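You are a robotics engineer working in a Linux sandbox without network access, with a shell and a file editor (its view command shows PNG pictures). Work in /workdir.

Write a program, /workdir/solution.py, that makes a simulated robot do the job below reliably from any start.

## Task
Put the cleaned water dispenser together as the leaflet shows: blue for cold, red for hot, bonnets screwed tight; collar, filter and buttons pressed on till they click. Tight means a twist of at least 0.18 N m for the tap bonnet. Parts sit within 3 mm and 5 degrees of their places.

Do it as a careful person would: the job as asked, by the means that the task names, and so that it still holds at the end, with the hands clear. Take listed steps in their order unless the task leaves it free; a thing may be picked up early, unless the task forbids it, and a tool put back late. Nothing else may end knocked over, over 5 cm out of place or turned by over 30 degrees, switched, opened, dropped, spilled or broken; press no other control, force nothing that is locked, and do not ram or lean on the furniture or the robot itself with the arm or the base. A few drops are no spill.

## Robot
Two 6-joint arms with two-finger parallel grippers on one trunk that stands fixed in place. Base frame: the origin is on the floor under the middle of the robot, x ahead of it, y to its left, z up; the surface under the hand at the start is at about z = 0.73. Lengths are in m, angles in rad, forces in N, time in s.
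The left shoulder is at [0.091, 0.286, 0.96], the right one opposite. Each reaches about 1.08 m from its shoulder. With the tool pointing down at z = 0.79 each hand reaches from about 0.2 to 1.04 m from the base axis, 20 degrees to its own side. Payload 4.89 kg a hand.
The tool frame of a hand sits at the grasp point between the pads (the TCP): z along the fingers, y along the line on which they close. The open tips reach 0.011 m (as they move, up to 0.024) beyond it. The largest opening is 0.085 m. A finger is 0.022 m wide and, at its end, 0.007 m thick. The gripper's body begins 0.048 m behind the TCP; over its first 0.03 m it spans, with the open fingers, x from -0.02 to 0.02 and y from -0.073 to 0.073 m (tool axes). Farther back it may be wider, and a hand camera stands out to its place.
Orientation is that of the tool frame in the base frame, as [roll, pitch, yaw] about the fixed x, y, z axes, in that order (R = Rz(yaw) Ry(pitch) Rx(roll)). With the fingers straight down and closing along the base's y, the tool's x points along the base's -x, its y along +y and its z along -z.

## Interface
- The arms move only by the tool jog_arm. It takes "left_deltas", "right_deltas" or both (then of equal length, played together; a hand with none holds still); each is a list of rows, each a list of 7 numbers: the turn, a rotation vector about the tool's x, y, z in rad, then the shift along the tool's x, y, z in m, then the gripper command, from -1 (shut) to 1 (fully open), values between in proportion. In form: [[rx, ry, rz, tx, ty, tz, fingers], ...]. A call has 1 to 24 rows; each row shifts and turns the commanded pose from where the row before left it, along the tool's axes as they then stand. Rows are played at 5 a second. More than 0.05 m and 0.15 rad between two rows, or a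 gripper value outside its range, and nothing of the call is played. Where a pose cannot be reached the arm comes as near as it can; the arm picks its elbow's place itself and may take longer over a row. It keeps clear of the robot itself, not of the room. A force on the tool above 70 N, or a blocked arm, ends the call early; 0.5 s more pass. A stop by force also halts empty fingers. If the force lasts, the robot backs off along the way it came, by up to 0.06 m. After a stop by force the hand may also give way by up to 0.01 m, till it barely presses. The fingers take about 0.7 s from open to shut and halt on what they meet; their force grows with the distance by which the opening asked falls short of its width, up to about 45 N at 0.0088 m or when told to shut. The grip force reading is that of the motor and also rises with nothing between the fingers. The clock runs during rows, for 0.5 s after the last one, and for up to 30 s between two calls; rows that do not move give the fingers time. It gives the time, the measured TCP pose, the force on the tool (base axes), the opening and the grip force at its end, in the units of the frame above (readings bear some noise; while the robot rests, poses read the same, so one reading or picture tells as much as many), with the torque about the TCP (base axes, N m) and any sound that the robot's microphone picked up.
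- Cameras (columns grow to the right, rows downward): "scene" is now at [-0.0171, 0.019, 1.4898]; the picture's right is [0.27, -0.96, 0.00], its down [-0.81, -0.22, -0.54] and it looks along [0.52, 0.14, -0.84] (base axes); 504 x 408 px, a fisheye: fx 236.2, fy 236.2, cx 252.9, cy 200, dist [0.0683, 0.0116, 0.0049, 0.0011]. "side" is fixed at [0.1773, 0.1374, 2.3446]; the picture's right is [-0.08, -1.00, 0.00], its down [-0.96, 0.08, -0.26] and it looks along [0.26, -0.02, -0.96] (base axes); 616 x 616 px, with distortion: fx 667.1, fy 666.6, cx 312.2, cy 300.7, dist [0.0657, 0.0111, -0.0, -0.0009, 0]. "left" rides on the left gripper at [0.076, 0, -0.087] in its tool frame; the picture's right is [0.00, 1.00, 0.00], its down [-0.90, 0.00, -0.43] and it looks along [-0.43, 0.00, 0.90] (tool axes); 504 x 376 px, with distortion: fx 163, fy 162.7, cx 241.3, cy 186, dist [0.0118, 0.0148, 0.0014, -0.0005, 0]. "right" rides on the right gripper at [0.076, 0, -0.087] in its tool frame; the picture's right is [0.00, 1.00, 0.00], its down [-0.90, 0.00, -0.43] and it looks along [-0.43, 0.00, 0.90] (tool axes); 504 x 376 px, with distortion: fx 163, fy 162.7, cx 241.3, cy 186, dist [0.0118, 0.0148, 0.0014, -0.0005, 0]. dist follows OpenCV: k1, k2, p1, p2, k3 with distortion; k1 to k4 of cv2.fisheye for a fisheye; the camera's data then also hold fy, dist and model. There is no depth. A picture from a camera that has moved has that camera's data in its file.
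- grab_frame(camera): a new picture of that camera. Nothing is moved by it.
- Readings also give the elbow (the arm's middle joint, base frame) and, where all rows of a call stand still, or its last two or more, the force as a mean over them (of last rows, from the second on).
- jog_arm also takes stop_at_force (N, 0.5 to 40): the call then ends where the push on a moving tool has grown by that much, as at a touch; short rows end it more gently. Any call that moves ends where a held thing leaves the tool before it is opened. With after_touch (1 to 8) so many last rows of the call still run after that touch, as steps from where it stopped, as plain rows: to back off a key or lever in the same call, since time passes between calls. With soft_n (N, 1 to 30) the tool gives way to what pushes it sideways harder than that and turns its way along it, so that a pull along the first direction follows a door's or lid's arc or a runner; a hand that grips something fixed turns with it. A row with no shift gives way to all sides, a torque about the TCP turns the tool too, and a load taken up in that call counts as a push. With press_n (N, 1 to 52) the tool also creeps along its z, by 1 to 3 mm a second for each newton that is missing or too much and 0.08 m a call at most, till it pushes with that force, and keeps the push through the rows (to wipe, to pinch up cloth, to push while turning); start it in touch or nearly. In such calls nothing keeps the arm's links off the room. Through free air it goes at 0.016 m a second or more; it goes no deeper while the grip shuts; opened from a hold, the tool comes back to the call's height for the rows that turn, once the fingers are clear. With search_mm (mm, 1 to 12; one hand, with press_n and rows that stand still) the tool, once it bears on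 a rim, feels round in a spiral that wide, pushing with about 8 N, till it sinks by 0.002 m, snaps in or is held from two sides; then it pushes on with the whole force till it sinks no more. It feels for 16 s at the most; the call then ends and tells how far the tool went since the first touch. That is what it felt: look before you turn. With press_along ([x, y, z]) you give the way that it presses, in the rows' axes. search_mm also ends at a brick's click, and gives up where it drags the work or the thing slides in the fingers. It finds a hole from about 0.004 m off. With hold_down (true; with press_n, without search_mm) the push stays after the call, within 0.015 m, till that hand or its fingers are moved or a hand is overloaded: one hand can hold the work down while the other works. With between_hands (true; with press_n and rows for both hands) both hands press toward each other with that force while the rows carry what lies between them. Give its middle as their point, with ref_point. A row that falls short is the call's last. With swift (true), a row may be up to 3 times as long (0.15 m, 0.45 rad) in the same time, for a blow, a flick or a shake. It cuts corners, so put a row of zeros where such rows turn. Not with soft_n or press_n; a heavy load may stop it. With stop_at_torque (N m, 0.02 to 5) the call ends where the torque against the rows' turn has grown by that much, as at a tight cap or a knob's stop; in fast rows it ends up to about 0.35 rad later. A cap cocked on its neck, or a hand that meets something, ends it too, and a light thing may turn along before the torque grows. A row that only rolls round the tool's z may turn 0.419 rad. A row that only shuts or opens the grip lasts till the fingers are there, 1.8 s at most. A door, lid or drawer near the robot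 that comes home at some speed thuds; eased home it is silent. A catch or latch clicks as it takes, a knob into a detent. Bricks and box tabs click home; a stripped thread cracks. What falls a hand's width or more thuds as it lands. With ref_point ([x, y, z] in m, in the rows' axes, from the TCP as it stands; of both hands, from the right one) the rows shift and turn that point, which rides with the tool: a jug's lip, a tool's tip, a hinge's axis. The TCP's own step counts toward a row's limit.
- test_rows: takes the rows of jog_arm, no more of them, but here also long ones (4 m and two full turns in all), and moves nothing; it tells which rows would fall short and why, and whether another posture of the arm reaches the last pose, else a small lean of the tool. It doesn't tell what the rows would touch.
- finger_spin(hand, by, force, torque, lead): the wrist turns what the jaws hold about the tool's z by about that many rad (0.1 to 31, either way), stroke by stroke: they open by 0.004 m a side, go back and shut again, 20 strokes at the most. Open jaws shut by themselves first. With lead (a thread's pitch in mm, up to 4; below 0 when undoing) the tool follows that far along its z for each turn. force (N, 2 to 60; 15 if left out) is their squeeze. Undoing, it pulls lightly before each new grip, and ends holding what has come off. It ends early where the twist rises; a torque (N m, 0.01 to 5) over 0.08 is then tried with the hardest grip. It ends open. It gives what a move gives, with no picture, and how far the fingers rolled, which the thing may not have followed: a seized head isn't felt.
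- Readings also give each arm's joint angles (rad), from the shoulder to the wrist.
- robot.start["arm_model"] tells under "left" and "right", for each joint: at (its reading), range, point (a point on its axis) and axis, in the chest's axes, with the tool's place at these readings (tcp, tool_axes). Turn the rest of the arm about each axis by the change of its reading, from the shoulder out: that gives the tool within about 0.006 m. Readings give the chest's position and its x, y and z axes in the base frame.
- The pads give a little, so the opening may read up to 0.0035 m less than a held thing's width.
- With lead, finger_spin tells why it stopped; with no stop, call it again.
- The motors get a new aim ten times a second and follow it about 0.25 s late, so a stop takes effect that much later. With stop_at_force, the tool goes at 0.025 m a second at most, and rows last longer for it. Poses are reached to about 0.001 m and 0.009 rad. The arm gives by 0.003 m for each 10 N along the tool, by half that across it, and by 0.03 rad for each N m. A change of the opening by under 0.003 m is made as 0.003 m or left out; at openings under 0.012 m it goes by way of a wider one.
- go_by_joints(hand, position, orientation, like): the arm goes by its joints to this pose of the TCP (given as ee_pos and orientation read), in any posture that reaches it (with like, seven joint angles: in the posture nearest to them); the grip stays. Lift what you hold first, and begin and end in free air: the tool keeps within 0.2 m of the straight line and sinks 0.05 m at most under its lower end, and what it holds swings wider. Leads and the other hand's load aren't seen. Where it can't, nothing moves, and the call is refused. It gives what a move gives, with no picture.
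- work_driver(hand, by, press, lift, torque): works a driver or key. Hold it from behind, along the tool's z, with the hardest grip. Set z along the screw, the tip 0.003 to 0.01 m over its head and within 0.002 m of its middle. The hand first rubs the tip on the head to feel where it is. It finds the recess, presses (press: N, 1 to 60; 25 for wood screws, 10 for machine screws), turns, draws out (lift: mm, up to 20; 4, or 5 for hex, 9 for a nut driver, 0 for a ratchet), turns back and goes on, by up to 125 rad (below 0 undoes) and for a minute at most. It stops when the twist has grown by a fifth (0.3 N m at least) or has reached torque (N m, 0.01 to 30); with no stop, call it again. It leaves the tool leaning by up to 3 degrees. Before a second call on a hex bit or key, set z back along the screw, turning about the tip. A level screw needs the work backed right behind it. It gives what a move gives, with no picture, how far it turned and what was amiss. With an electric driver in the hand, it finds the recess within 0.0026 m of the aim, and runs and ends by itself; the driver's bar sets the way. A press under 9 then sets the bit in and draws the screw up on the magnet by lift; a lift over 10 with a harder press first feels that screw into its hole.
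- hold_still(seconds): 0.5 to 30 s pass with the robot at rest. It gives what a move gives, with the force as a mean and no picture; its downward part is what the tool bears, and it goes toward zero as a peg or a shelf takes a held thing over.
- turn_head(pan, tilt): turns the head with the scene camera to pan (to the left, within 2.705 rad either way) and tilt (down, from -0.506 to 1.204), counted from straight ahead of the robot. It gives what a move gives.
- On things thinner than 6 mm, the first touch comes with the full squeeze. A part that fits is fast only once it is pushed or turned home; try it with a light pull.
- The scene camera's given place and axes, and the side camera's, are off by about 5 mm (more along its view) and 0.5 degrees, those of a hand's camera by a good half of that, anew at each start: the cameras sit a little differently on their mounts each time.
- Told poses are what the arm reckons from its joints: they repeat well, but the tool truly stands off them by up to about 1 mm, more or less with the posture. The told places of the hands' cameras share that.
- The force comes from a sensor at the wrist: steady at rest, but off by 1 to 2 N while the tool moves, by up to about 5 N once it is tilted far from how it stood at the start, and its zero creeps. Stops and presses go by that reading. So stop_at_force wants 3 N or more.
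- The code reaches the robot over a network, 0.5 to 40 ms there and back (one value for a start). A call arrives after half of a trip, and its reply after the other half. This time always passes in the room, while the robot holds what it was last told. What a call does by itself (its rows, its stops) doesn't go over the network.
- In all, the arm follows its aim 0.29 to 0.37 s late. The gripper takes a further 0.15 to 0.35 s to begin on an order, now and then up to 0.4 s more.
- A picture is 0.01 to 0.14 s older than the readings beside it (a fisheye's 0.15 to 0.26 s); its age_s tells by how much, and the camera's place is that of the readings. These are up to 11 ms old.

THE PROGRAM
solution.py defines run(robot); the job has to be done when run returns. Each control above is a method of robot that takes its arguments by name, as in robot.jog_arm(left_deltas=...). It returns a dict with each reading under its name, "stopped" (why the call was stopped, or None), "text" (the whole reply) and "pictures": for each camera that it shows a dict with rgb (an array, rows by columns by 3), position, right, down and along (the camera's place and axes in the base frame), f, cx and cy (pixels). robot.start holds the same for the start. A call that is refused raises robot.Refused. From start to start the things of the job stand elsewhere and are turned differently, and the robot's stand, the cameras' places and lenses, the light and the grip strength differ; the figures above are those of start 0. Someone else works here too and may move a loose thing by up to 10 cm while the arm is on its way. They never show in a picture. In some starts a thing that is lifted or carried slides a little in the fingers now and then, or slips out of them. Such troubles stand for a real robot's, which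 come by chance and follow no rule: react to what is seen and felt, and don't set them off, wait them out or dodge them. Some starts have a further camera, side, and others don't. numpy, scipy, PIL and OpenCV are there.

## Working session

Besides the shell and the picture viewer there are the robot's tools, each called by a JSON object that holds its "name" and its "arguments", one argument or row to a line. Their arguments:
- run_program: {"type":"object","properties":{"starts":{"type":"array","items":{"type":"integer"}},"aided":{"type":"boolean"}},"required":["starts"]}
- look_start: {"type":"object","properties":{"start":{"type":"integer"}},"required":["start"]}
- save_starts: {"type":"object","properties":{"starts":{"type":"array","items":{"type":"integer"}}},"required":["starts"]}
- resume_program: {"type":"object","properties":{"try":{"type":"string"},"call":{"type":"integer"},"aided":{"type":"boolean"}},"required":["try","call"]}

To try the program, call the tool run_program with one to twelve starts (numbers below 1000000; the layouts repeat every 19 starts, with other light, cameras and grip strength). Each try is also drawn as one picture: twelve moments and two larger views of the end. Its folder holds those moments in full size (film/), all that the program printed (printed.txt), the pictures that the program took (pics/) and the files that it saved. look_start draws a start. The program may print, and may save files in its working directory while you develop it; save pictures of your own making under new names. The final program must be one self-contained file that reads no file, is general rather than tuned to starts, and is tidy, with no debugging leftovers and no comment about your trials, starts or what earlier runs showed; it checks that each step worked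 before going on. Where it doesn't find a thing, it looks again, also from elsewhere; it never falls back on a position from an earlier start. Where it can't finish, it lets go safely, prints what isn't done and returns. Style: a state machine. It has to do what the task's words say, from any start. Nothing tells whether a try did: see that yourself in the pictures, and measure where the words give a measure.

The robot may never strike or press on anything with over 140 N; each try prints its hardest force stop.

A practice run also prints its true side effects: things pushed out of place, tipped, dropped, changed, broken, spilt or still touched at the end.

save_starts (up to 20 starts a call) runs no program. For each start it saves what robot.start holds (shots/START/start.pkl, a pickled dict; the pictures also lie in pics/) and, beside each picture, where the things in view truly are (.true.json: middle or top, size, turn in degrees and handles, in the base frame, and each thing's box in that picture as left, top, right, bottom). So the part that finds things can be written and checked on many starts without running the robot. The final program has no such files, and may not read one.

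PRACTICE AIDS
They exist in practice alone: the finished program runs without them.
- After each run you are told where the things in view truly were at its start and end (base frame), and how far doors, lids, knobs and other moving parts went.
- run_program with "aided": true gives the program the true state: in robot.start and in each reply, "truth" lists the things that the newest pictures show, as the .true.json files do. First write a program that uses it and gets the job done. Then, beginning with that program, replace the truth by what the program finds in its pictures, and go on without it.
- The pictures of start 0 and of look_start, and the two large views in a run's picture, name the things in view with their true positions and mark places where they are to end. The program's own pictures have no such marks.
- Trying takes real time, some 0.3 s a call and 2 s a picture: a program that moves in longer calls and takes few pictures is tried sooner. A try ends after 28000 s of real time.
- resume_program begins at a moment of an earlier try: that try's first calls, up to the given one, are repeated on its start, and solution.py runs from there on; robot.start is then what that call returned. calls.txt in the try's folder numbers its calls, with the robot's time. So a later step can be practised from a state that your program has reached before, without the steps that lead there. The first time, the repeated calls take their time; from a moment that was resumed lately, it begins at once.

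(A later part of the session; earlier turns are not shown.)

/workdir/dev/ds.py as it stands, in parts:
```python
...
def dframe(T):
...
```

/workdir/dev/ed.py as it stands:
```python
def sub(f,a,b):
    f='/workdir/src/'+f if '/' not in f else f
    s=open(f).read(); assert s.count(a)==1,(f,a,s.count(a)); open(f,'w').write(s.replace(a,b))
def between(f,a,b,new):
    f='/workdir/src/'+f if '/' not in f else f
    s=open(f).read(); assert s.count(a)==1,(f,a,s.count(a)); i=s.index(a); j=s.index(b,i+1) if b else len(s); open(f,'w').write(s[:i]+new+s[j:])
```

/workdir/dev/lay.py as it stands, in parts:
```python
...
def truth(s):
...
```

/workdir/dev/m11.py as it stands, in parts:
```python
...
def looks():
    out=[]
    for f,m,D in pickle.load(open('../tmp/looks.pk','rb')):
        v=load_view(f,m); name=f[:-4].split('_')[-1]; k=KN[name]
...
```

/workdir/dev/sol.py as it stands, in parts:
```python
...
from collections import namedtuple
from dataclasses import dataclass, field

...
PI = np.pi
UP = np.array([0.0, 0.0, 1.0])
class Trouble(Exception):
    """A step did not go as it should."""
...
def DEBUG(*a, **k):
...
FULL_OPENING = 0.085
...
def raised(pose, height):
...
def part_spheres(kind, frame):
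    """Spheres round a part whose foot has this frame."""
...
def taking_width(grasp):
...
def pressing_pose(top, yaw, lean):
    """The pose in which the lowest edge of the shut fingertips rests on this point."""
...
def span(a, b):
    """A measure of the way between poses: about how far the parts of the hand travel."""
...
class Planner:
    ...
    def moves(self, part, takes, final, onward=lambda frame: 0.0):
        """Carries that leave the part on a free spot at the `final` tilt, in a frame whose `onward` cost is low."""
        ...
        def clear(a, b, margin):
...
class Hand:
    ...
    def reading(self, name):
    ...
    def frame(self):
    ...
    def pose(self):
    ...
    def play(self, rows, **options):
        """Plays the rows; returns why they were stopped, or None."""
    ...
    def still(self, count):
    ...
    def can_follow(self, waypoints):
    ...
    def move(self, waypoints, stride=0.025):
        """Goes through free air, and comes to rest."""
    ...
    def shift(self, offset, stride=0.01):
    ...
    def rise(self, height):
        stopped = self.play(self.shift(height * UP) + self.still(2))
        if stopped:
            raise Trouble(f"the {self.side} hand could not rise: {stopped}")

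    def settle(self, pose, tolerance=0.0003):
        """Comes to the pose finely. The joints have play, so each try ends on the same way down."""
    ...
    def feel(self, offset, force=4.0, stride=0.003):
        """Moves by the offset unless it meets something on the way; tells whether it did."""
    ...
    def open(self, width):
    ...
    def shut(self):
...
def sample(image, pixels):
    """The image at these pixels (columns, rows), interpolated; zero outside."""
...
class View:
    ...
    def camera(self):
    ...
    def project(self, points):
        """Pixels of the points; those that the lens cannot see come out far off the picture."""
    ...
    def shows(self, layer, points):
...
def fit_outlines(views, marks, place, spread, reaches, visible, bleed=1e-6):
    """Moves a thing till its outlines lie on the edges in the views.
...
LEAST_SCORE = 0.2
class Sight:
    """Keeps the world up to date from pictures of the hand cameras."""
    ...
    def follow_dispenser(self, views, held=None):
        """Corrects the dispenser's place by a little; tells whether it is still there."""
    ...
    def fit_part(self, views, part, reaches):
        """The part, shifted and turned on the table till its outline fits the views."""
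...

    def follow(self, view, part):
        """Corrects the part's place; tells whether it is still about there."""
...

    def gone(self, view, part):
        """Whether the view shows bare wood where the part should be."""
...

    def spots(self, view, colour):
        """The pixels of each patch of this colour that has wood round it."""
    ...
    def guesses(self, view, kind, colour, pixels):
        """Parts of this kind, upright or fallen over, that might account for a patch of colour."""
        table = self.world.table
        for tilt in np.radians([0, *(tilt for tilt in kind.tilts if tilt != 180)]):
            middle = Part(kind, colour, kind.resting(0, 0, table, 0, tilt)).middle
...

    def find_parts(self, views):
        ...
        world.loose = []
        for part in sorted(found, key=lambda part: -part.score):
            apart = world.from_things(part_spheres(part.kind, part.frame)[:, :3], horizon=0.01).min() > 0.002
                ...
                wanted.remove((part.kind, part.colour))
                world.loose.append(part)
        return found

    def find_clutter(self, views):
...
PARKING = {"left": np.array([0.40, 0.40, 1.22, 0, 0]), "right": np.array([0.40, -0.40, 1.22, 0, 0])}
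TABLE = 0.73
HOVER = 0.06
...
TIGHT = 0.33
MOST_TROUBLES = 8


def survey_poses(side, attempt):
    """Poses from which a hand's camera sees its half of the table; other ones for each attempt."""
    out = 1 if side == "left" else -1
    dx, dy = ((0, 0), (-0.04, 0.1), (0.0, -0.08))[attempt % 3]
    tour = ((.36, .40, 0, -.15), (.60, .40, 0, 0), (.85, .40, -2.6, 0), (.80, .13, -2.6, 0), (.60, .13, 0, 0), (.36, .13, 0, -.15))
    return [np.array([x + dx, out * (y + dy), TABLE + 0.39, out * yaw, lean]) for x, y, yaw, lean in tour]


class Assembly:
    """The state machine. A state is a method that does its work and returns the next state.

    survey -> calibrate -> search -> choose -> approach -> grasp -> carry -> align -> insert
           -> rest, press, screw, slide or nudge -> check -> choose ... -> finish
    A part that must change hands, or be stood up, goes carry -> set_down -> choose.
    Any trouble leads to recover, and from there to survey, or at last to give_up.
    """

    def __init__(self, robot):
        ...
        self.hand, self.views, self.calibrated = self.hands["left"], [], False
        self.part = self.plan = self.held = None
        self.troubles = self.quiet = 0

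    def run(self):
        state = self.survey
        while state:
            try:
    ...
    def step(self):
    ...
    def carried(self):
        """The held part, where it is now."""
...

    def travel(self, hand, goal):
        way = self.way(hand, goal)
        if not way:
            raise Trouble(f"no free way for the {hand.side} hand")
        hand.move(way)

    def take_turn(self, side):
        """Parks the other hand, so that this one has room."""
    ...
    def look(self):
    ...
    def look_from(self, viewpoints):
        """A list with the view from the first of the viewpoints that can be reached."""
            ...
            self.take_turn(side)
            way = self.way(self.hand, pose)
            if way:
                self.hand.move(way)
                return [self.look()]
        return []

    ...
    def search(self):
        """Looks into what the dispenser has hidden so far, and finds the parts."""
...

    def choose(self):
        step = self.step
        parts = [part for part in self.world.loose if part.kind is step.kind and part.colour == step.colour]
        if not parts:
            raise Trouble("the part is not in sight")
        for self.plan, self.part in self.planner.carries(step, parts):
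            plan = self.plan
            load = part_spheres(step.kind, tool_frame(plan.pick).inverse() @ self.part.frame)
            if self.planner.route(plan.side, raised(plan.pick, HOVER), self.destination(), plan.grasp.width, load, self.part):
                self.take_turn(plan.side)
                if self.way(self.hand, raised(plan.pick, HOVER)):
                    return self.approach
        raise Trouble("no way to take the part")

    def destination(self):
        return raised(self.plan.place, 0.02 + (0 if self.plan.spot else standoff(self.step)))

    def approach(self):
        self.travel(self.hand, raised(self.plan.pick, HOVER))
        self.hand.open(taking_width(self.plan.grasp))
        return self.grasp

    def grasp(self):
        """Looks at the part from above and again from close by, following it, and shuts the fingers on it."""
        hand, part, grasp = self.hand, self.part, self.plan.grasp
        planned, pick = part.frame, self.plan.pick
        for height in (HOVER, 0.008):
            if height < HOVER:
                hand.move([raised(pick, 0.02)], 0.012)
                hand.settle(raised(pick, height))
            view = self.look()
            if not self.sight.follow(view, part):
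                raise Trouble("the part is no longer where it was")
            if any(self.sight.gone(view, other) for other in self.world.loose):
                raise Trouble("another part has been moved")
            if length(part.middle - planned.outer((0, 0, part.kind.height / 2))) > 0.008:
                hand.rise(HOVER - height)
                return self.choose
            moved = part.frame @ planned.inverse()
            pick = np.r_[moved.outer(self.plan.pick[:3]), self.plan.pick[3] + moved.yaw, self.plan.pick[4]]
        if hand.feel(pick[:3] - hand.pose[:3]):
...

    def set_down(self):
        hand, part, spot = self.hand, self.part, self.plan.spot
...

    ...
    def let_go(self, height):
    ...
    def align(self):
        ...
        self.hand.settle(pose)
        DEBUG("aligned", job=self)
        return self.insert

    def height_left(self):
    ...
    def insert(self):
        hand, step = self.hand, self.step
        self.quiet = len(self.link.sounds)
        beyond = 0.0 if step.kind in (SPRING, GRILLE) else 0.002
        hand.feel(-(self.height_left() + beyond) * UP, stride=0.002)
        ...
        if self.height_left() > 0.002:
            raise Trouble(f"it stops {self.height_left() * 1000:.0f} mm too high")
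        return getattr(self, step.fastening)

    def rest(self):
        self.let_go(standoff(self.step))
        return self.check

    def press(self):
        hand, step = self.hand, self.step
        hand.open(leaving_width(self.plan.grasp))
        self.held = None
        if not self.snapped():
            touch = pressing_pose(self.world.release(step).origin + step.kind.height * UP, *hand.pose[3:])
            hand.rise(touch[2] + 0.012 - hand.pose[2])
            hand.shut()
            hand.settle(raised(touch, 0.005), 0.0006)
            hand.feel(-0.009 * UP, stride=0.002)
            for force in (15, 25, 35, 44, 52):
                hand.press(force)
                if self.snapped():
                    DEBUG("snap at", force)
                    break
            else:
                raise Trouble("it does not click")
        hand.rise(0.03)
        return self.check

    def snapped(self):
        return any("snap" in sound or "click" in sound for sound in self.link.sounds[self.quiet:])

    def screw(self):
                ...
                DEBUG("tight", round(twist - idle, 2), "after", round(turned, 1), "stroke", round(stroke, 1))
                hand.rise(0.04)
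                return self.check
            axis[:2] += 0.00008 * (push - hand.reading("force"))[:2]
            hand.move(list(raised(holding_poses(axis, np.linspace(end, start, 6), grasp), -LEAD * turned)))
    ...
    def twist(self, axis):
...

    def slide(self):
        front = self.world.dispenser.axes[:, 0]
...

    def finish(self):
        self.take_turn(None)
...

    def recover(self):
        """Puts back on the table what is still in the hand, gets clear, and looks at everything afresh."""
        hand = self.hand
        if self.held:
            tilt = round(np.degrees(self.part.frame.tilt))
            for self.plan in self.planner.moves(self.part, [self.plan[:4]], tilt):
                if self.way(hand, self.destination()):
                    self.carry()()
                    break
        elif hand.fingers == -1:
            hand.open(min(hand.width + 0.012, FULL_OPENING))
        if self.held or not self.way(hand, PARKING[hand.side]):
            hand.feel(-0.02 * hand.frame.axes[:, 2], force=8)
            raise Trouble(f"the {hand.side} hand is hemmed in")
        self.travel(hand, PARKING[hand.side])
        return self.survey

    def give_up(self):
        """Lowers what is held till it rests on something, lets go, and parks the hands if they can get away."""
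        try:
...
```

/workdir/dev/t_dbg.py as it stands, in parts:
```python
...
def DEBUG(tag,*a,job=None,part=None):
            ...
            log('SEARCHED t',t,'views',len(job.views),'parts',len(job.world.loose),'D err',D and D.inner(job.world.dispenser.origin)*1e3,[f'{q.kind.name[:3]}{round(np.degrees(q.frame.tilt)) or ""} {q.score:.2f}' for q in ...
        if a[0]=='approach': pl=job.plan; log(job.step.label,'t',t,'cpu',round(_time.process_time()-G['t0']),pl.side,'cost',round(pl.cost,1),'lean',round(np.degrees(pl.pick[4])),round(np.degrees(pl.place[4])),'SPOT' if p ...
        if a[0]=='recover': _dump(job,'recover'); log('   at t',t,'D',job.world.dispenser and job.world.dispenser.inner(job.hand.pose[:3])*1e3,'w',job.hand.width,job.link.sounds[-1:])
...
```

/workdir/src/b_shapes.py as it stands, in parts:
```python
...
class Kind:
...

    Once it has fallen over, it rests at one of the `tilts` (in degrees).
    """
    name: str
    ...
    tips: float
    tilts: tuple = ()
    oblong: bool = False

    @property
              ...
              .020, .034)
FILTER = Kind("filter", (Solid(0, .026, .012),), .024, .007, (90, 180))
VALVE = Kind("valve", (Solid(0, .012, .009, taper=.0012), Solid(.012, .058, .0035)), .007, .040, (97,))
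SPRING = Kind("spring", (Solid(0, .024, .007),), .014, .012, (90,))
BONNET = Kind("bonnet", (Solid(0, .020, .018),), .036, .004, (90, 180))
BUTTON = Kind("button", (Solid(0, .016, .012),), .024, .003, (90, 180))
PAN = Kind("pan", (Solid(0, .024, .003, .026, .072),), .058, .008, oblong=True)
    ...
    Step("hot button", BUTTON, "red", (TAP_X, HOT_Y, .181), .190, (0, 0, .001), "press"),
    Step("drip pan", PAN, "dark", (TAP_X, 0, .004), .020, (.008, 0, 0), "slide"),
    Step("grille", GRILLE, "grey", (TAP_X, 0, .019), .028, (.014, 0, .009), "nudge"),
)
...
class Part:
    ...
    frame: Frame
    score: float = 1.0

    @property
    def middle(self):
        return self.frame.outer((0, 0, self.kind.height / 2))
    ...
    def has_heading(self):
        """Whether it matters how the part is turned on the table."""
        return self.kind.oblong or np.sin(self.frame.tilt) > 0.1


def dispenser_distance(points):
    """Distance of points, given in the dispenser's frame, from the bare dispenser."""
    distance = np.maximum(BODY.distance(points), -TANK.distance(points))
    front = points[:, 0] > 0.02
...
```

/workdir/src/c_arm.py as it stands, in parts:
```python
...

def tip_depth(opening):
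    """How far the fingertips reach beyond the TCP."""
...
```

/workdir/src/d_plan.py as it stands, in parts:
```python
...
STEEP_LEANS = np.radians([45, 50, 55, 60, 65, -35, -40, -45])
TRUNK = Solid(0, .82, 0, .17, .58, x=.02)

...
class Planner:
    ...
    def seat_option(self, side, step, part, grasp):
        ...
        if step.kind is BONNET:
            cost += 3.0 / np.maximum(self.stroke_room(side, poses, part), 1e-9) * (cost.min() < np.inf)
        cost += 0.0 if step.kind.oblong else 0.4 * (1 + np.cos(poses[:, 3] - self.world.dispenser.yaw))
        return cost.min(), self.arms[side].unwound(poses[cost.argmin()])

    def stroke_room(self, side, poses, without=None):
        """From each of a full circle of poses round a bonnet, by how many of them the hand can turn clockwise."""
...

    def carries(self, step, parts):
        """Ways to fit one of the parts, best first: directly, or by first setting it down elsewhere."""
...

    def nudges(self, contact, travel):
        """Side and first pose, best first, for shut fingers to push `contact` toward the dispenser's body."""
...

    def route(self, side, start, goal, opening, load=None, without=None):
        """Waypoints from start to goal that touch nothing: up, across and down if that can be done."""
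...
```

View /workdir/tmp/a.png

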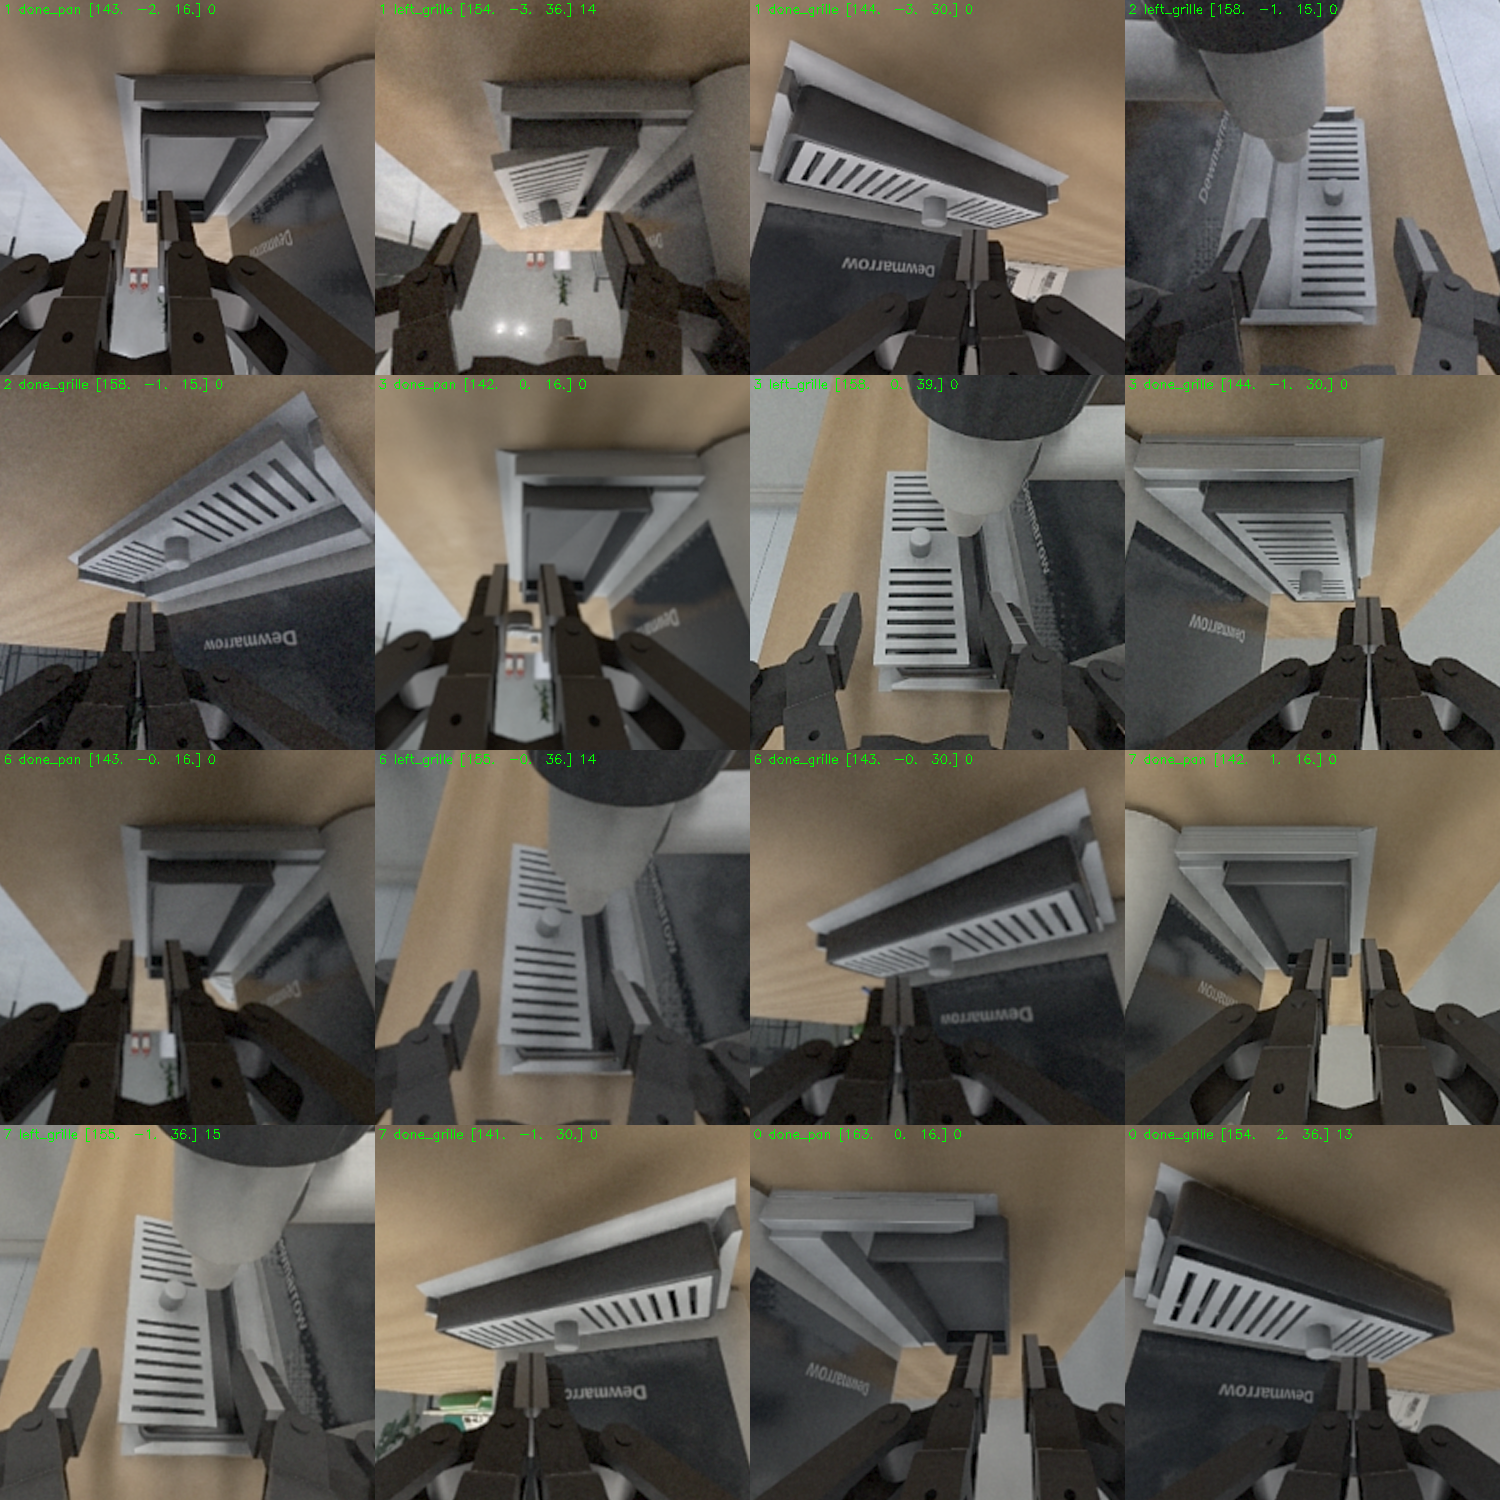

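```bash
cd /workdir; cp -r src tmp/src_v2; cd dev; python - <<'E'
from ed import *
# ---- shapes
f='b_shapes.py'
sub(f,'''    Once it has fallen over, it rests at one of the `tilts` (in degrees).
''','''    Once it has fallen over, it rests at one of the `tilts` (in degrees). Where its outline does not tell
    its foot from its top, the `socket` in its foot does (a radius).
''')
sub(f,'''    tilts: tuple = ()
''','''    tilts: tuple = ()
    socket: float = 0.0
''')
sub(f,".024, .007, (90, 180))",".024, .007, (90,), .005)")
sub(f,".036, .004, (90, 180))",".036, .004, (90,), .0135)")
sub(f,".024, .003, (90, 180))",".024, .003, (90,), .0035)")
sub(f,'''(.008, 0, 0), "slide")''','''(.008, 0, 0), "slide")''')
sub(f,'''    score: float = 1.0

''','''    score: float = 1.0
    foot_known: bool = False

''')
sub(f,'''        return self.kind.oblong or np.sin(self.frame.tilt) > 0.1
''','''        return self.kind.oblong or np.sin(self.frame.tilt) > 0.1

    def swap_ends(self):
        about_middle = Frame((0, 0, self.kind.height), np.diag((1.0, -1.0, -1.0)))
        self.frame = self.frame @ about_middle @ Frame.level(0, 0, 0, 0)
''')
# ---- arm
f='c_arm.py'
sub(f,'''def tip_depth(opening):''','''def leaned(pose, angle, pivot):
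    """The pose, leaning further by this angle about a point."""
    further = pose + (0, 0, 0, 0, angle * np.sign(pose[4]))
    further[:3] = pivot - tool_axes(further) @ tool_frame(pose).inner(pivot)
    return further


def tip_depth(opening):''')
# ---- planner
f='d_plan.py'
sub(f,'''TRUNK = Solid''','''PAN_DIP = np.radians(5)
TRUNK = Solid''')
sub(f,'''            cost += 3.0 / np.maximum(self.stroke_room(side, poses, part), 1e-9) * (cost.min() < np.inf)
''','''            room = self.stroke_room(side, step, poses[0, 3] - grasp.yaw, grasp, part, LEAST_GAP)
            cost += np.where(room >= 4, 3.0 / np.maximum(room, 1), np.inf)
        if step.kind is PAN:
            dipped = poses + (0, 0, 0.012, 0, PAN_DIP * np.sign(grasp.lean))
            cost = np.maximum(cost, self.examine(side, dipped, grasp.width, without=part)[1])
''')
between(f,'    def stroke_room(','    def carries(','''    def stroke_room(self, side, step, yaw, grasp, part, gap):
        """From each of the YAWS, counted from `yaw`, by how many of them the hand can turn a bonnet clockwise."""
        poses = holding_poses(self.world.seat(step).origin, yaw + YAWS, grasp)
        able = self.examine(side, poses, leaving_width(grasp), without=part)[0] >= gap
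        able &= self.arms[side].solve(poses)["ease"] > 10 * gap
        return np.cumprod([np.roll(able, k) for k in range(13)], axis=0)[1:].sum(0)

''')
between(f,'    def nudges(','    def route(','''    def nudges(self, contact, outward, travel, without):
        """Side and first pose, best first, for shut fingers to push `contact` inward by `travel`."""
        pads, options = hand_spheres(0.0)[:, :4], []
        for side, arm in self.arms.items():
            poses = np.vstack([holding_poses(contact, YAWS, upright_grasp(0, 0, lean)) for lean in (-0.4, 0.4, *STEEP_LEANS)])
            centres = np.einsum("nij,mj->nmi", tool_axes(poses), pads[:, :3]) + poses[:, None, :3] - contact
            lead = np.where(centres[..., 2] - pads[:, 3] < 0.007, pads[:, 3] - centres @ outward, -1.0)
            first = centres[np.arange(len(poses)), lead.argmax(1)] * (1, 1, 0)
            poses[:, :3] += np.outer(lead.max(1), outward) - first + np.outer(first @ outward, outward)
            for aside in (0.0, -0.015, 0.015, -0.03, 0.03):
                moved = poses + np.r_[aside * np.cross(UP, outward), 0, 0]
                cost = self.descent_cost(side, moved, 0.02, 0.0, without) + 60 * abs(aside)
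                cost += self.examine(side, moved - np.r_[travel * outward, 0, 0], 0.0, without=without)[1]
                options += [(cost[i], side, arm.unwound(moved[i])) for i in np.argsort(cost)[:2] if cost[i] < np.inf]
        return [(side, pose) for _, side, pose in sorted(options, key=lambda option: option[0])]

''')
E
cat > m15.py <<'E'
from vlib import *
from ds import dframe
w,P,d=load_world(glob.glob('../runs/021_start3/world*search.pk')[0])
w.loose=[]; w.clutter.field[:]=1
for s in range(19):
    w.dispenser=dframe(truth(s)); out=[]
    for k in (7,8,11,12):
        w.fitted=list(STEPS[:k]); st=STEPS[k]; part=Part(st.kind,st.colour,w.release(st))
        F=sorted((c,side[0],round(np.degrees(g.lean))) for side in P.arms for g in fitting_grasps(st.kind) for c,_ in [P.seat_option(side,st,part,g)] if c<1e3)
        out.append(f"{len(F)}:"+' '.join(f'{a}{l}/{c:.1f}' for c,a,l in F[:3]))
    n=[]
    for k in (11,12):
        w.fitted=list(STEPS[:k]); st=STEPS[k]; so=st.kind.solids[0]
        for way in ((1,0,0),(0,1,0),(0,-1,0)):
            way=np.array(way); c=w.dispenser.outer((TAP_X,0,st.meet+.002)+way*(np.array([so.dx,so.dy,0])+so.radius+(.02,.01,0)))
            n.append(len(P.nudges(c,w.dispenser.axes@way,.02 if way[0] else .01,None)))
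    print(s,' | '.join(out),n)
E
cd ..; python dev/build.py dev/t_dbg.py; cd dev; time python m15.py
```

```text
0 18:r-20/0.5 r-10/0.5 l-20/0.5 | 18:r-20/0.5 l-30/0.5 l-20/0.5 | 34:l-40/0.3 r-40/0.3 r-45/0.5 | 22:l65/1.1 l65/1.1 l60/1.2 [20, 20, 20, 20, 20, 20]
1 18:r-20/0.5 l-20/0.5 r-10/0.5 | 18:l-20/0.5 l-30/0.5 r-20/0.5 | 36:r-40/0.3 l-40/0.3 r-45/0.4 | 28:l60/1.1 l60/1.1 l65/1.2 [20, 20, 20, 20, 20, 20]
2 18:l-20/0.5 r-20/0.5 r-10/0.5 | 18:l-20/0.5 l-10/0.5 r-10/0.6 | 23:r-40/0.4 r-45/0.5 r-45/0.6 | 24:r65/0.9 r65/0.9 l65/1.0 [20, 20, 20, 20, 20, 20]
3 4:r-10/1.5 r0/1.6 r10/1.7 | 6:r10/1.4 r-10/1.7 l20/2.0 | 28:r-45/0.2 l-45/0.2 r-40/0.2 | 28:l60/1.0 l60/1.0 r60/1.1 [6, 10, 10, 7, 10, 10]
4 1:l-20/2.0 | 2:l-10/1.8 l-20/2.6 | 14:l-45/0.5 l55/0.6 l-40/0.7 | 14:l60/1.0 l60/1.0 l55/1.1 [2, 10, 10, 2, 10, 10]
5 6:r-10/0.9 r0/1.1 r-20/1.2 | 8:r0/1.0 r-10/1.3 r10/1.5 | 28:l-45/0.2 r-45/0.2 l-40/0.2 | 28:l60/1.0 l60/1.0 r60/1.0 [14, 10, 10, 13, 11, 10]
6 18:l-20/0.5 l-10/0.5 r-10/0.5 | 18:l-20/0.5 l-10/0.5 l-30/0.6 | 31:r-40/0.3 r-45/0.3 r-45/0.4 | 18:r65/1.1 r65/1.1 r60/1.2 [20, 20, 20, 20, 20, 20]
7 18:r-20/0.5 l-20/0.5 l-10/0.5 | 18:l-20/0.5 l-30/0.5 r-20/0.5 | 42:r-40/0.3 r-45/0.4 r-45/0.4 | 28:r65/1.1 r65/1.1 r60/1.1 [20, 20, 20, 20, 20, 20]
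8 18:r-20/0.5 r-10/0.5 l-20/0.5 | 18:r-20/0.5 l-30/0.5 l-20/0.5 | 34:l-40/0.3 r-40/0.3 r-45/0.5 | 22:l65/1.1 l65/1.1 l60/1.2 [20, 20, 20, 20, 20, 20]
9 18:r-20/0.5 r-10/0.5 l-20/0.5 | 18:r-20/0.5 l-30/0.5 l-20/0.5 | 34:l-40/0.3 r-40/0.3 r-45/0.5 | 22:l65/1.1 l65/1.1 l60/1.2 [20, 20, 20, 20, 20, 20]
10 18:l-20/0.5 l-10/0.5 r-10/0.5 | 18:l-20/0.5 l-10/0.5 l-30/0.6 | 26:r-40/0.3 r-45/0.4 r-45/0.4 | 22:r65/1.0 r65/1.0 l65/1.4 [20, 20, 20, 20, 20, 20]
11 18:l-20/0.5 r-20/0.5 r-30/0.5 | 18:r-20/0.5 l-30/0.5 l-20/0.5 | 42:l-45/0.3 l-40/0.3 l-40/0.3 | 28:l60/1.0 l60/1.0 l55/1.1 [20, 20, 20, 20, 20, 20]
12 18:r-20/0.5 l-20/0.5 l-30/0.5 | 18:l-20/0.5 r-20/0.5 l-30/0.5 | 43:r-45/0.2 r-40/0.3 r-40/0.3 | 28:l60/1.0 l60/1.0 r60/1.0 [20, 20, 20, 20, 20, 20]
13 5:l-10/1.8 r-20/1.8 l-20/1.9 | 5:l10/1.6 l-10/1.6 l0/1.9 | 28:l-45/0.2 r-45/0.2 l-40/0.2 | 28:r60/1.0 r60/1.0 l60/1.1 [6, 10, 10, 6, 10, 10]
14 18:r-20/0.5 l-20/0.5 l-30/0.5 | 18:r-20/0.5 l-20/0.5 l-30/0.5 | 48:l-45/0.2 r-45/0.2 l-40/0.2 | 28:l60/1.1 l60/1.1 r60/1.1 [20, 20, 20, 20, 20, 20]
15 18:r-20/0.5 l-20/0.5 l-30/0.5 | 18:l-20/0.5 l-30/0.5 r-20/0.5 | 44:r-40/0.3 l-40/0.3 r-45/0.3 | 28:l60/1.1 l60/1.1 r60/1.1 [20, 20, 20, 20, 20, 20]
16 18:r-20/0.5 l-20/0.5 r-10/0.5 | 18:l-20/0.5 l-30/0.5 r-20/0.5 | 27:r-40/0.4 r-45/0.5 l-40/0.5 | 28:l65/1.0 l65/1.0 r65/1.0 [20, 20, 20, 20, 20, 20]
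17 18:r-20/0.5 l-20/0.5 l-10/0.5 | 18:l-20/0.5 l-30/0.5 r-20/0.5 | 42:r-40/0.3 r-45/0.4 r-45/0.4 | 28:r65/1.1 r65/1.1 r60/1.1 [20, 20, 20, 20, 20, 20]
18 18:r-20/0.5 l-20/0.5 l-30/0.5 | 18:l-20/0.5 r-20/0.5 l-30/0.5 | 43:r-45/0.2 r-40/0.3 r-40/0.3 | 28:l60/1.0 l60/1.0 r60/1.0 [20, 20, 20, 20, 20, 20]
real	3m34.815s
user	3m33.079s
sys	0m0.275s
```

```bash
cd /workdir/dev; python - <<'E'
from ed import *
sub('b_shapes.py','''        about_middle = Frame((0, 0, self.kind.height), np.diag((1.0, -1.0, -1.0)))
        self.frame = self.frame @ about_middle @ Frame.level(0, 0, 0, 0)
''','''        self.frame = self.frame @ Frame((0, 0, self.kind.height), np.diag((1, -1, -1)))
''')
sub('d_plan.py',"np.where(room >= 4, 3.0 / np.maximum(room, 1), np.inf)","np.where(room >= 2, 10 / np.maximum(room, 1), np.inf)")
f='f2_sight.py'
sub(f,"np.radians([0, *(tilt for tilt in kind.tilts if tilt != 180)])","np.radians([0, *kind.tilts])")
sub(f,"for part in sorted(found, key=lambda part: -part.score):","for part in sorted(found, key=lambda part: -part.score * (1.25 if part.frame.tilt < 0.1 else 1.0)):")
sub(f,"                world.loose.append(part)\n        return found\n","                world.loose.append(part)\n")
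between(f,'    def follow(self','    def gone(','''    def follow(self, view, part, doubt=False):
        """Corrects the part's place, and if in `doubt` the way that it rests; tells whether it is still about there."""
        found = self.fit_part([view], part, (8, 4, 2, 2))
        for pixels in self.spots(view, part.colour) if doubt else ():
            if length(pixels - view.project(part.middle)).min() < 8:
                for guess in self.guesses(view, part.kind, part.colour, pixels):
                    rival = self.fit_part([view], guess, (4, 3, 2, 2))
                    DEBUG("rival", round(np.degrees(rival.frame.tilt)), round(rival.score, 2), round(found.score, 2)) if rival.score > found.score - 0.05 and abs(np.sin(rival.frame.tilt) - np.sin(found.frame.tilt)) > .1 else None
                    if rival.score > found.score + 0.1:
                        found, part.foot_known = rival, False
        DEBUG("follow", part.kind.name, (found.middle - part.middle) * 1e3, round(found.score, 2), part=found)
        if found.score > LEAST_SCORE:
            part.frame = found.frame
        return found.score > LEAST_SCORE

    def socket_depth(self, view, part, z):
        """How much darker the end face at the height z is within the socket's rim than round it."""
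        angle = np.arange(12) * PI / 6
        rings = np.multiply.outer(part.kind.socket + np.array([-0.0022, 0.0022]), np.c_[np.cos(angle), np.sin(angle), 0 * angle])
        shifts = np.moveaxis(np.mgrid[-2:3, -2:3, 0:1], 0, -1).reshape(-1, 1, 1, 3) * 0.0006
        light = np.log(sample(view.rgb, view.project(part.frame.outer(rings + shifts + z * UP))).sum(-1) + 20)
        return (light[:, 1] - light[:, 0]).mean(1).max()

    def find_foot(self, view, part):
        """Where an end of the part faces the camera, tells by the socket whether that is its foot."""
        eye = view.camera.origin - part.middle
        facing = eye @ part.frame.axes[:, 2] / length(eye)
        if part.kind.socket and abs(facing) > 0.5 and not (part.foot_known and part.has_heading):
            depth = self.socket_depth(view, part, part.kind.height * (facing > 0))
            DEBUG("socket", round(facing, 2), round(depth, 2))
            if (depth > 0.2) == (facing > 0):
                part.swap_ends()
            part.foot_known = True

    def seated(self, view, step):
        """Whether the view shows the step's part on its seat; None if it does not show enough of that place."""
        world, kind = self.world, step.kind
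        seat = world.seat(step)
        if kind.oblong:
            solid = kind.solids[0]
            mark = (solid, "bright", -1) if kind is PAN else (replace(solid, z0=solid.z1), "bright", 1)
            frame, expected, share = fit_outlines([view], [mark], lambda x: seat @ Frame.level(x[0], x[1], 0, x[2]),
                                                  np.array([0.001, 0.001, 0.01]), (3, 2, 1.5), self.in_sight, bleed=0.3)
            DEBUG("seated", seat.inner(frame.origin) * 1e3, expected, round(share, 2))
            return share > 0.7 and length(frame.origin - seat.origin) < 0.003 if expected >= 40 else None
        points = np.vstack([seat.outer((solid.corners[32::2] + (0, 0, solid.z1) * np.array(0.4)) / 1.4) for solid in kind.solids])
        points = points[world.in_line_of_sight(view.camera.origin, points) & (sample(view.clear, view.project(points)) > 0.99)]
        DEBUG("seated", len(points), round(float(view.shows(step.colour, points).mean()), 2) if len(points) else None)
        return view.shows(step.colour, points).mean() > 0.2 if len(points) >= 4 else None

''')
sub('a_head.py',"from dataclasses import dataclass, field","from dataclasses import dataclass, field, replace")

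f='g_job.py'
between(f,'MOST_TROUBLES = 8','class Assembly','''MOST_TROUBLES = 8
MOST_CARRIES = 16
MOST_STROKES = 80
# The sides from which a pan or a grille is pushed in turn till it sits, and how far beyond its seat.
NUDGES = (((1, 0, 0), 0.001), ((0, 1, 0), 0.0), ((0, -1, 0), 0.0), ((1, 0, 0), 0.004), ((0, 1, 0), 0.003), ((0, -1, 0), 0.003))


def survey_poses(side, attempt):
    """Poses from which a hand's camera sees its half of the table; other ones for each attempt."""
    out = 1 if side == "left" else -1
    back, inner, outer = ((0, .13, .40), (.04, .17, .34), (.02, .12, .43))[attempt % 3]
    tour = ((.36, outer, 0, -.15), (.60, outer, 0, 0), (.85, outer, -2.6, 0), (.80, inner, -2.6, 0), (.60, inner, 0, 0), (.36, inner, 0, -.15))
    return [np.array([x - back, out * y, TABLE + 0.39, out * yaw, lean]) for x, y, yaw, lean in tour]


''')
sub(f,'''    survey -> calibrate -> search -> choose -> approach -> grasp -> carry -> align -> insert
           -> rest, press, screw, slide or nudge -> check -> choose ... -> finish
    A part that must change hands, or be stood up, goes carry -> set_down -> choose.
''','''    survey -> calibrate -> search -> choose -> approach -> inspect -> grasp -> carry -> align -> insert
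           -> rest, press or screw -> check -> advance -> choose ... -> finish
    The pan goes align -> lodge -> check. Pan and grille go check -> nudge -> check till they sit.
    A part that must change hands, or be stood up, goes carry -> set_down -> choose.
''')
sub(f,'''        self.part = self.plan = self.held = None
        self.troubles = self.quiet = 0
''','''        self.part = self.plan = self.route = self.held = None
        self.troubles = self.carries = self.nudged = self.quiet = 0
''')
between(f,'    def choose(self):','    def set_down(','''    def choose(self):
        step = self.step
        parts = [part for part in self.world.loose if part.kind is step.kind and part.colour == step.colour]
        if not parts:
            raise Trouble("the part is not in sight")
        self.carries += 1
        if self.carries > MOST_CARRIES:
            return self.give_up
        for self.plan, self.part in itertools.islice(self.planner.carries(step, parts), 30):
            plan, hover = self.plan, raised(self.plan.pick, HOVER)
            load = part_spheres(step.kind, tool_frame(plan.pick).inverse() @ self.part.frame)
            self.route = self.planner.route(plan.side, hover, self.destination(), plan.grasp.width, load, self.part)
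            if self.route:
                self.take_turn(plan.side)
                if self.go(self.hand, hover):
                    return self.inspect
        raise Trouble("no way to take the part")

    def destination(self):
        return raised(self.plan.place, 0.02 + (0 if self.plan.spot else standoff(self.step)))

    def inspect(self):
        """Looks at the part from above: it must still be where, and the way up, that the plan has it."""
        part, pick = self.part, self.plan.pick
        self.hand.open(taking_width(self.plan.grasp))
        planned, view = part.frame, self.look()
        if not self.sight.follow(view, part, doubt=True):
            raise Trouble("the part is no longer where it was")
        if any(self.sight.gone(view, other) for other in self.world.loose):
            raise Trouble("another part has been moved")
        self.sight.find_foot(view, part)
        moved = part.frame @ planned.inverse()
        if moved.tilt > 0.1 or span(pick, following(pick, moved)) > 0.015:
            return self.choose
        self.plan = self.plan._replace(pick=following(pick, moved))
        return self.grasp

    def grasp(self):
        """Looks at the part again from close by, shuts the fingers on it and lifts it."""
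        hand, part, pick = self.hand, self.part, self.plan.pick
        hand.move([raised(pick, 0.02)], 0.012)
        hand.settle(raised(pick, 0.008))
        planned = part.frame
        if not self.sight.follow(self.look(), part) or length(part.frame.origin - planned.origin) > 0.008:
            raise Trouble("the part is no longer where it was")
        pick = following(pick, part.frame @ planned.inverse())
        if hand.feel(pick[:3] - hand.pose[:3]):
            raise Trouble("the fingers met something")
        hand.shut()
        self.check_grip()
        self.held = hand.frame.inverse() @ part.frame
        self.held.origin[1] = (tool_frame(pick).inverse() @ part.frame).origin[1]
        DEBUG("held", job=self)
        hand.rise(HOVER)
        return self.carry

    def check_grip(self):
        if abs(self.hand.width - self.plan.grasp.width) > 0.002:
            raise (Slip if self.hand.width < 0.001 else Trouble)(f"the fingers are {self.hand.width * 1000:.1f} mm apart")

    def carry(self):
        if self.hand.can_follow(self.route):
            self.hand.move(self.route)
        else:
            self.travel(self.hand, self.destination())
        return self.set_down if self.plan.spot else self.align

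''')
sub(f,'''    def travel(self, hand, goal):
        way = self.way(hand, goal)
        if not way:
            raise Trouble(f"no free way for the {hand.side} hand")
        hand.move(way)
''','''    def go(self, hand, goal):
        """Takes the hand to the goal if there is a free way, and tells whether there was."""
        way = self.way(hand, goal)
        if way:
            hand.move(way)
        return bool(way)

    def travel(self, hand, goal):
        if not self.go(hand, goal):
            raise Trouble(f"no free way for the {hand.side} hand")
''')
sub(f,'''            way = self.way(self.hand, pose)
            if way:
                self.hand.move(way)
                return [self.look()]
''','''            if self.go(self.hand, pose):
                return [self.look()]
''')
sub(f,'''        DEBUG("aligned", job=self)
        return self.insert
''','''        self.check_grip()
        self.quiet, self.nudged = len(self.link.sounds), 0
        DEBUG("aligned", job=self)
        return self.lodge if step.kind is PAN else self.insert
''')
sub(f,'''        self.quiet = len(self.link.sounds)
        beyond''','''        beyond''')
sub(f,'''mm too high")
        return getattr''','''mm too high")
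        self.check_grip()
        return getattr''')
sub(f,'''        self.held = None
        self.hand.rise(height)
''','''        self.held, self.part.frame = None, self.world.seat(self.step)
        self.hand.rise(height)
''')
between(f,'    def rest(self):','    def snapped(','''    def rest(self):
        self.let_go(0.02 if self.step.kind.oblong else standoff(self.step))
        return self.nudge if self.step.kind is GRILLE else self.check

    def press(self):
        hand, step = self.hand, self.step
        self.let_go(0.0)
        if not self.snapped():
            touch = pressing_pose(self.world.release(step).origin + step.kind.height * UP, *hand.pose[3:])
            hand.rise(touch[2] + 0.012 - hand.pose[2])
            hand.shut()
            hand.settle(raised(touch, 0.005), 0.0006)
            hand.feel(-0.009 * UP, stride=0.002)
            for force in (15, 25, 35, 44, 52):
                hand.press(force)
                if self.snapped():
                    DEBUG("snap at", force)
                    break
            else:
                raise Trouble("it does not click")
        hand.rise(0.03)
        return self.check

''')
sub(f,'''        self.held = None
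        circle = holding_poses(self.world.seat(self.step).origin - 0.002 * UP, start + YAWS, grasp)
        stroke = self.planner.stroke_room(hand.side, circle, self.part)[0] * YAWS[1]
        turned, resists, idle = 0.0, False, self.twist(axis)
        while turned < 10 * PI:
''','''        self.held, self.part.frame = None, self.world.seat(self.step)
        stroke = self.planner.stroke_room(hand.side, self.step, start, grasp, self.part, LEAST_GAP / 2)[0] * YAWS[1]
        turned, resists, idle = 0.0, False, self.twist(axis)
        for _ in range(min(MOST_STROKES, int(10 * PI / stroke)) if stroke else 0):
''')
sub(f,'''                hand.rise(0.04)
                return self.check
''','''                if turned < 4 * PI:
                    raise Trouble("the bonnet jams before it is down")
                hand.rise(0.04)
                return self.check
''')
between(f,'    def slide(self):','    def finish(','''    def lodge(self):
        """The pan has a millimetre of room between its rails, so its near end dips in first and feels for the rail."""
        hand, step, place = self.hand, self.step, self.world.release(self.step)
        outward = place.axes[:, 1] * np.sign(place.inner(hand.frame.origin)[1])
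        end = hand.frame.inner(self.carried.frame.origin + 0.075 * outward + 0.006 * UP)
        hand.move([leaned(hand.pose, PAN_DIP, hand.frame.outer(end)) - np.r_[0.005 * outward, 0, 0]], 0.004)
        hand.feel((self.world.table + step.meet - hand.frame.outer(end)[2]) * UP, stride=0.002)
        DEBUG("dipped", self.world.dispenser.inner(hand.frame.outer(end)) * 1e3, hand.reading("force"))
        if not hand.feel(0.012 * outward, stride=0.001):
            raise Trouble("it does not find the rail")
        DEBUG("rail", self.world.dispenser.inner(hand.frame.outer(end)) * 1e3, hand.reading("force"))
        hand.move([leaned(hand.pose, -PAN_DIP, hand.frame.outer(end)) - np.r_[0.0007 * outward, 0, 0]], 0.003)
        hand.feel((0.001 - self.height_left()) * UP, force=8, stride=0.002)
        DEBUG("down", round(self.height_left() * 1e3, 1), self.world.dispenser.inner(hand.frame.outer(end)) * 1e3, hand.reading("force"))
        if self.height_left() > 0.007:
            raise Trouble("it does not go down between the rails")
        hand.feel(-(step.short[0] + 0.002) * place.axes[:, 0], stride=0.001)
        DEBUG("slid", self.world.dispenser.inner(self.carried.frame.origin) * 1e3, hand.reading("force"))
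        self.let_go(0.03)
        return self.check

    def nudge(self):
        """Pushes pan or grille toward its seat with shut fingers, just above the rim behind which it has to drop."""
        step, seat, plate = self.step, self.world.seat(self.step), self.step.kind.solids[0]
        way, beyond = NUDGES[self.nudged]
        self.nudged += 1
        outward, run_up = seat.axes @ way, np.dot(way, step.short) + 0.008
        edge = np.abs(way) @ (plate.dx, plate.dy, 0) + plate.radius
        contact = seat.origin + (edge + run_up) * outward + (step.meet + 0.002 - step.seat[2]) * UP
        for side, pose in self.planner.nudges(contact, outward, run_up + beyond, self.part)[:4]:
            self.take_turn(side)
            self.hand.shut()
            if self.go(self.hand, raised(pose, 0.02)):
                self.hand.move([pose], 0.006)
                met = self.hand.feel(-(run_up + beyond) * outward, stride=0.001)
                DEBUG("nudged", way, side, met)
                self.hand.play(self.hand.shift(0.01 * outward))
                self.hand.rise(0.02)
                break
        return self.check

    def check(self):
        """Looks whether the part sits on its seat, from elsewhere if need be."""
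        step, seat = self.step, self.world.seat(self.step)
        DEBUG("done", job=self)
        if not step.kind.oblong and self.sight.seated(self.look(), step):
            return self.advance
        facing = seat.axes @ ((0.5, 0, 0.87) if step.kind.oblong else UP)
        viewpoints = self.planner.viewpoints(seat.outer(step.kind.solids[0 if step.kind.oblong else -1].corners[32:]),
                                             self.hands, facing=facing)
        for first in (0, 3):
            for view in self.look_from(viewpoints[first:]):
                self.sight.follow_dispenser([view])
                if self.sight.seated(view, step):
                    return self.advance
        if step.kind.oblong and self.nudged < len(NUDGES):
            return self.nudge
        raise Trouble("it is not seen on its seat")

    def advance(self):
        self.world.loose.remove(self.part)
        self.world.fitted.append(self.step)
        self.troubles = self.carries = 0
        return self.choose if len(self.world.fitted) < len(STEPS) else self.finish

''')
between(f,'    def recover(self):','    def give_up(','''    def recover(self):
        """Gets clear, puts back on the table what is still in the hand, and looks at everything afresh."""
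        hand = self.hand
        if not self.held and hand.fingers == -1 and hand.width > 0.001:
            hand.open(min(hand.width + 0.012, FULL_OPENING))
        if hand.pose[2] < self.world.table + 0.3:
            hand.feel(0.03 * UP, force=8)
        if self.held:
            tilt = round(np.degrees(self.carried.frame.tilt)) * (self.carried.frame.tilt > 0.1)
            for self.plan in self.planner.moves(self.part, [self.plan[:4]], tilt):
                if self.go(hand, self.destination()):
                    self.set_down()
                    break
        if self.held or not self.go(hand, PARKING[hand.side]):
            hand.feel(-0.02 * hand.frame.axes[:, 2], force=8)
            raise Trouble(f"the {hand.side} hand is hemmed in")
        return self.survey

''')
sub(f,"tilt = round(np.degrees(self.carried.frame.tilt)) * (self.carried.frame.tilt > 0.1)","tilt = round(np.degrees(self.part.frame.tilt))")
sub('b_shapes.py','(.008, 0, 0), "slide")','(.008, 0, 0), "rest")')
sub('b_shapes.py','(.014, 0, .009), "nudge")','(.014, 0, .009), "rest")')
sub('c_arm.py','''def tip_depth(opening):''','''def following(pose, moved):
    """The pose, shifted and turned on the table along with a thing that has been `moved`."""
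    return np.r_[moved.outer(pose[:3]), pose[3] + moved.yaw, pose[4]]


def tip_depth(opening):''')
sub('e_motion.py','''        stopped = self.play(self.shift(height * UP) + self.still(2))
''','''        stopped = height and self.play(self.shift(height * UP) + self.still(2))
''')
sub('/workdir/dev/t_dbg.py',"if a[0]=='approach':","if a[0]=='inspect':")
E
cd ..; python dev/build.py dev/t_dbg.py; cd dev; cat > m16.py <<'E'
from m11 import *
import sol
L=looks()
for n in ('bonnet','button','filter'):
    for low in (0,1):
        out=[]
        for v,S,p in L:
            if p.kind.name==n and v.low==low:
                f=S.fit_part([v],p,(8,4,2,2)); out.append(f"{'*' if v.t['tilt']==180 else ''}{S.socket_depth(v,f,f.kind.height):.2f}")
        print(n,low,' '.join(out))
M={}
for f,m,D in pickle.load(open('../tmp/looks.pk','rb')): M[f.split('/')[-2]]=m,Frame(*D)
res=[]
sol.DEBUG=lambda tag,*a,**k: res.append(a) if tag=='seated' else None
for r in M:
    out=[]; k=0
    for f in sorted(glob.glob(f'../runs/{r}/*_done_*.pkl')):
        v=load_view(f,M[r][0]); w=World(.73,None); w.dispenser=M[r][1]; S=Sight(w); S.mounts=M[r][0]
        while STEPS[k].kind.name not in v.name: k+=1
        w.fitted=list(STEPS[:k]); st=STEPS[k]; w.loose=[Part(st.kind,st.colour,w.seat(st))]; S.follow_dispenser([v]); res.clear()
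        ok=S.seated(v,st); out.append(f"{st.kind.name[:3]}:{ok and 1}{res[0]}"); k+=1
    print(r,' '.join(out).replace('np.float64','').replace('np.int64','').replace('array',''))
E
python m16.py
```

```text
bonnet 0 0.02 0.03 0.10 0.03 -0.08 -0.07 -0.07 -0.04 -0.03 0.03 0.04 0.02 -0.02 0.02 -0.07
bonnet 1 -0.02 -0.04 0.07 0.10 -0.11 -0.09 -0.04 -0.01 -0.09 -0.06 0.11 -0.03 -0.08 0.07 -0.07
button 0 0.05 -0.01 0.02 0.07 0.06 0.05 0.05 0.05 0.02 0.03 0.04 0.00 *1.41 *1.59 *1.27 0.05 0.05
button 1 0.07 0.00 0.06 0.03 0.08 0.12 0.02 0.01 -0.02 0.01 -0.03 0.01 *1.35 *1.58 *0.98 -0.03 -0.00
filter 0 0.03 0.05 0.03 0.04 0.04 0.04 0.05
filter 1 0.03 0.04 0.03 0.03 0.06 0.04 0.02
019_start1 baf:1(44, 0.99) col:1(19, 1.0) fil:1(7, 1.0) val:1(16, 0.86) val:1(16, 0.64) spr:1(12, 0.21) spr:1(12, 0.46) bon:1(16, 0.94) bon:1(16, 0.99) but:1(9, 1.0) but:1(16, 0.99) pan:None(([ 1.52, -0.3 ,  0.  ]), (36), (0.42)) gri:1(([-0.32,  0.15,  0.  ]), (92), (0.99))
019_start2 baf:1(44, 0.99) col:1(20, 1.0) fil:1(4, 1.0) val:1(16, 0.93) val:1(16, 0.75) spr:1(12, 0.55) spr:1(12, 0.52) bon:1(16, 0.93) bon:1(15, 0.95) but:1(8, 1.0) but:1(7, 1.0) gri:False(([-2.32,  0.1 ,  0.  ]), (92), (0.54))
019_start3 baf:1(43, 0.99) col:1(20, 1.0) fil:1(4, 1.0) val:1(16, 0.85) val:1(16, 0.7) spr:1(12, 0.62) spr:1(12, 0.49) bon:False(10, 0.15) but:None(0, None) but:None(0, None) pan:None(([-0.3 , -0.24,  0.  ]), (34), (0.97)) gri:1(([0.41, 1.68, 0.  ]), (71), (1.0))
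019_start6 baf:1(43, 0.99) col:1(21, 1.0) fil:1(4, 1.0) val:False(16, 0.04) spr:1(12, 1.0) spr:1(12, 0.57) bon:1(16, 1.0) bon:1(16, 0.97) but:1(16, 0.75) pan:None(([-0.03, -0.17,  0.  ]), (35), (0.91)) gri:1(([ 0.82, -0.5 ,  0.  ]), (92), (0.98))
019_start7 baf:1(43, 0.99) col:1(21, 1.0) fil:1(16, 0.98) val:1(16, 0.95) val:1(16, 0.64) spr:1(12, 0.59) spr:1(12, 0.61) bon:1(16, 0.95) bon:1(15, 0.97) but:1(9, 1.0) but:1(7, 1.0) pan:None(([-1.94,  0.19,  0.  ]), (38), (0.61)) gri:1(([ 1.56, -0.85,  0.  ]), (103), (0.97))
021_start0 baf:1(44, 0.99) col:1(21, 1.0) fil:1(4, 1.0) val:1(16, 0.88) val:1(16, 0.62) spr:1(12, 0.36) spr:1(12, 0.46) bon:1(16, 0.92) bon:1(15, 0.95) but:1(5, 1.0) but:1(6, 1.0) pan:False(([-0.11,  0.08,  0.  ]), (54), (0.02)) gri:False(([-0.45,  1.12,  0.  ]), (95), (0.18))
021_start3 baf:1(41, 0.97) col:1(18, 1.0) fil:None(0, None) val:1(16, 0.87) val:1(16, 0.91) spr:1(12, 0.61) spr:1(12, 0.47)
```

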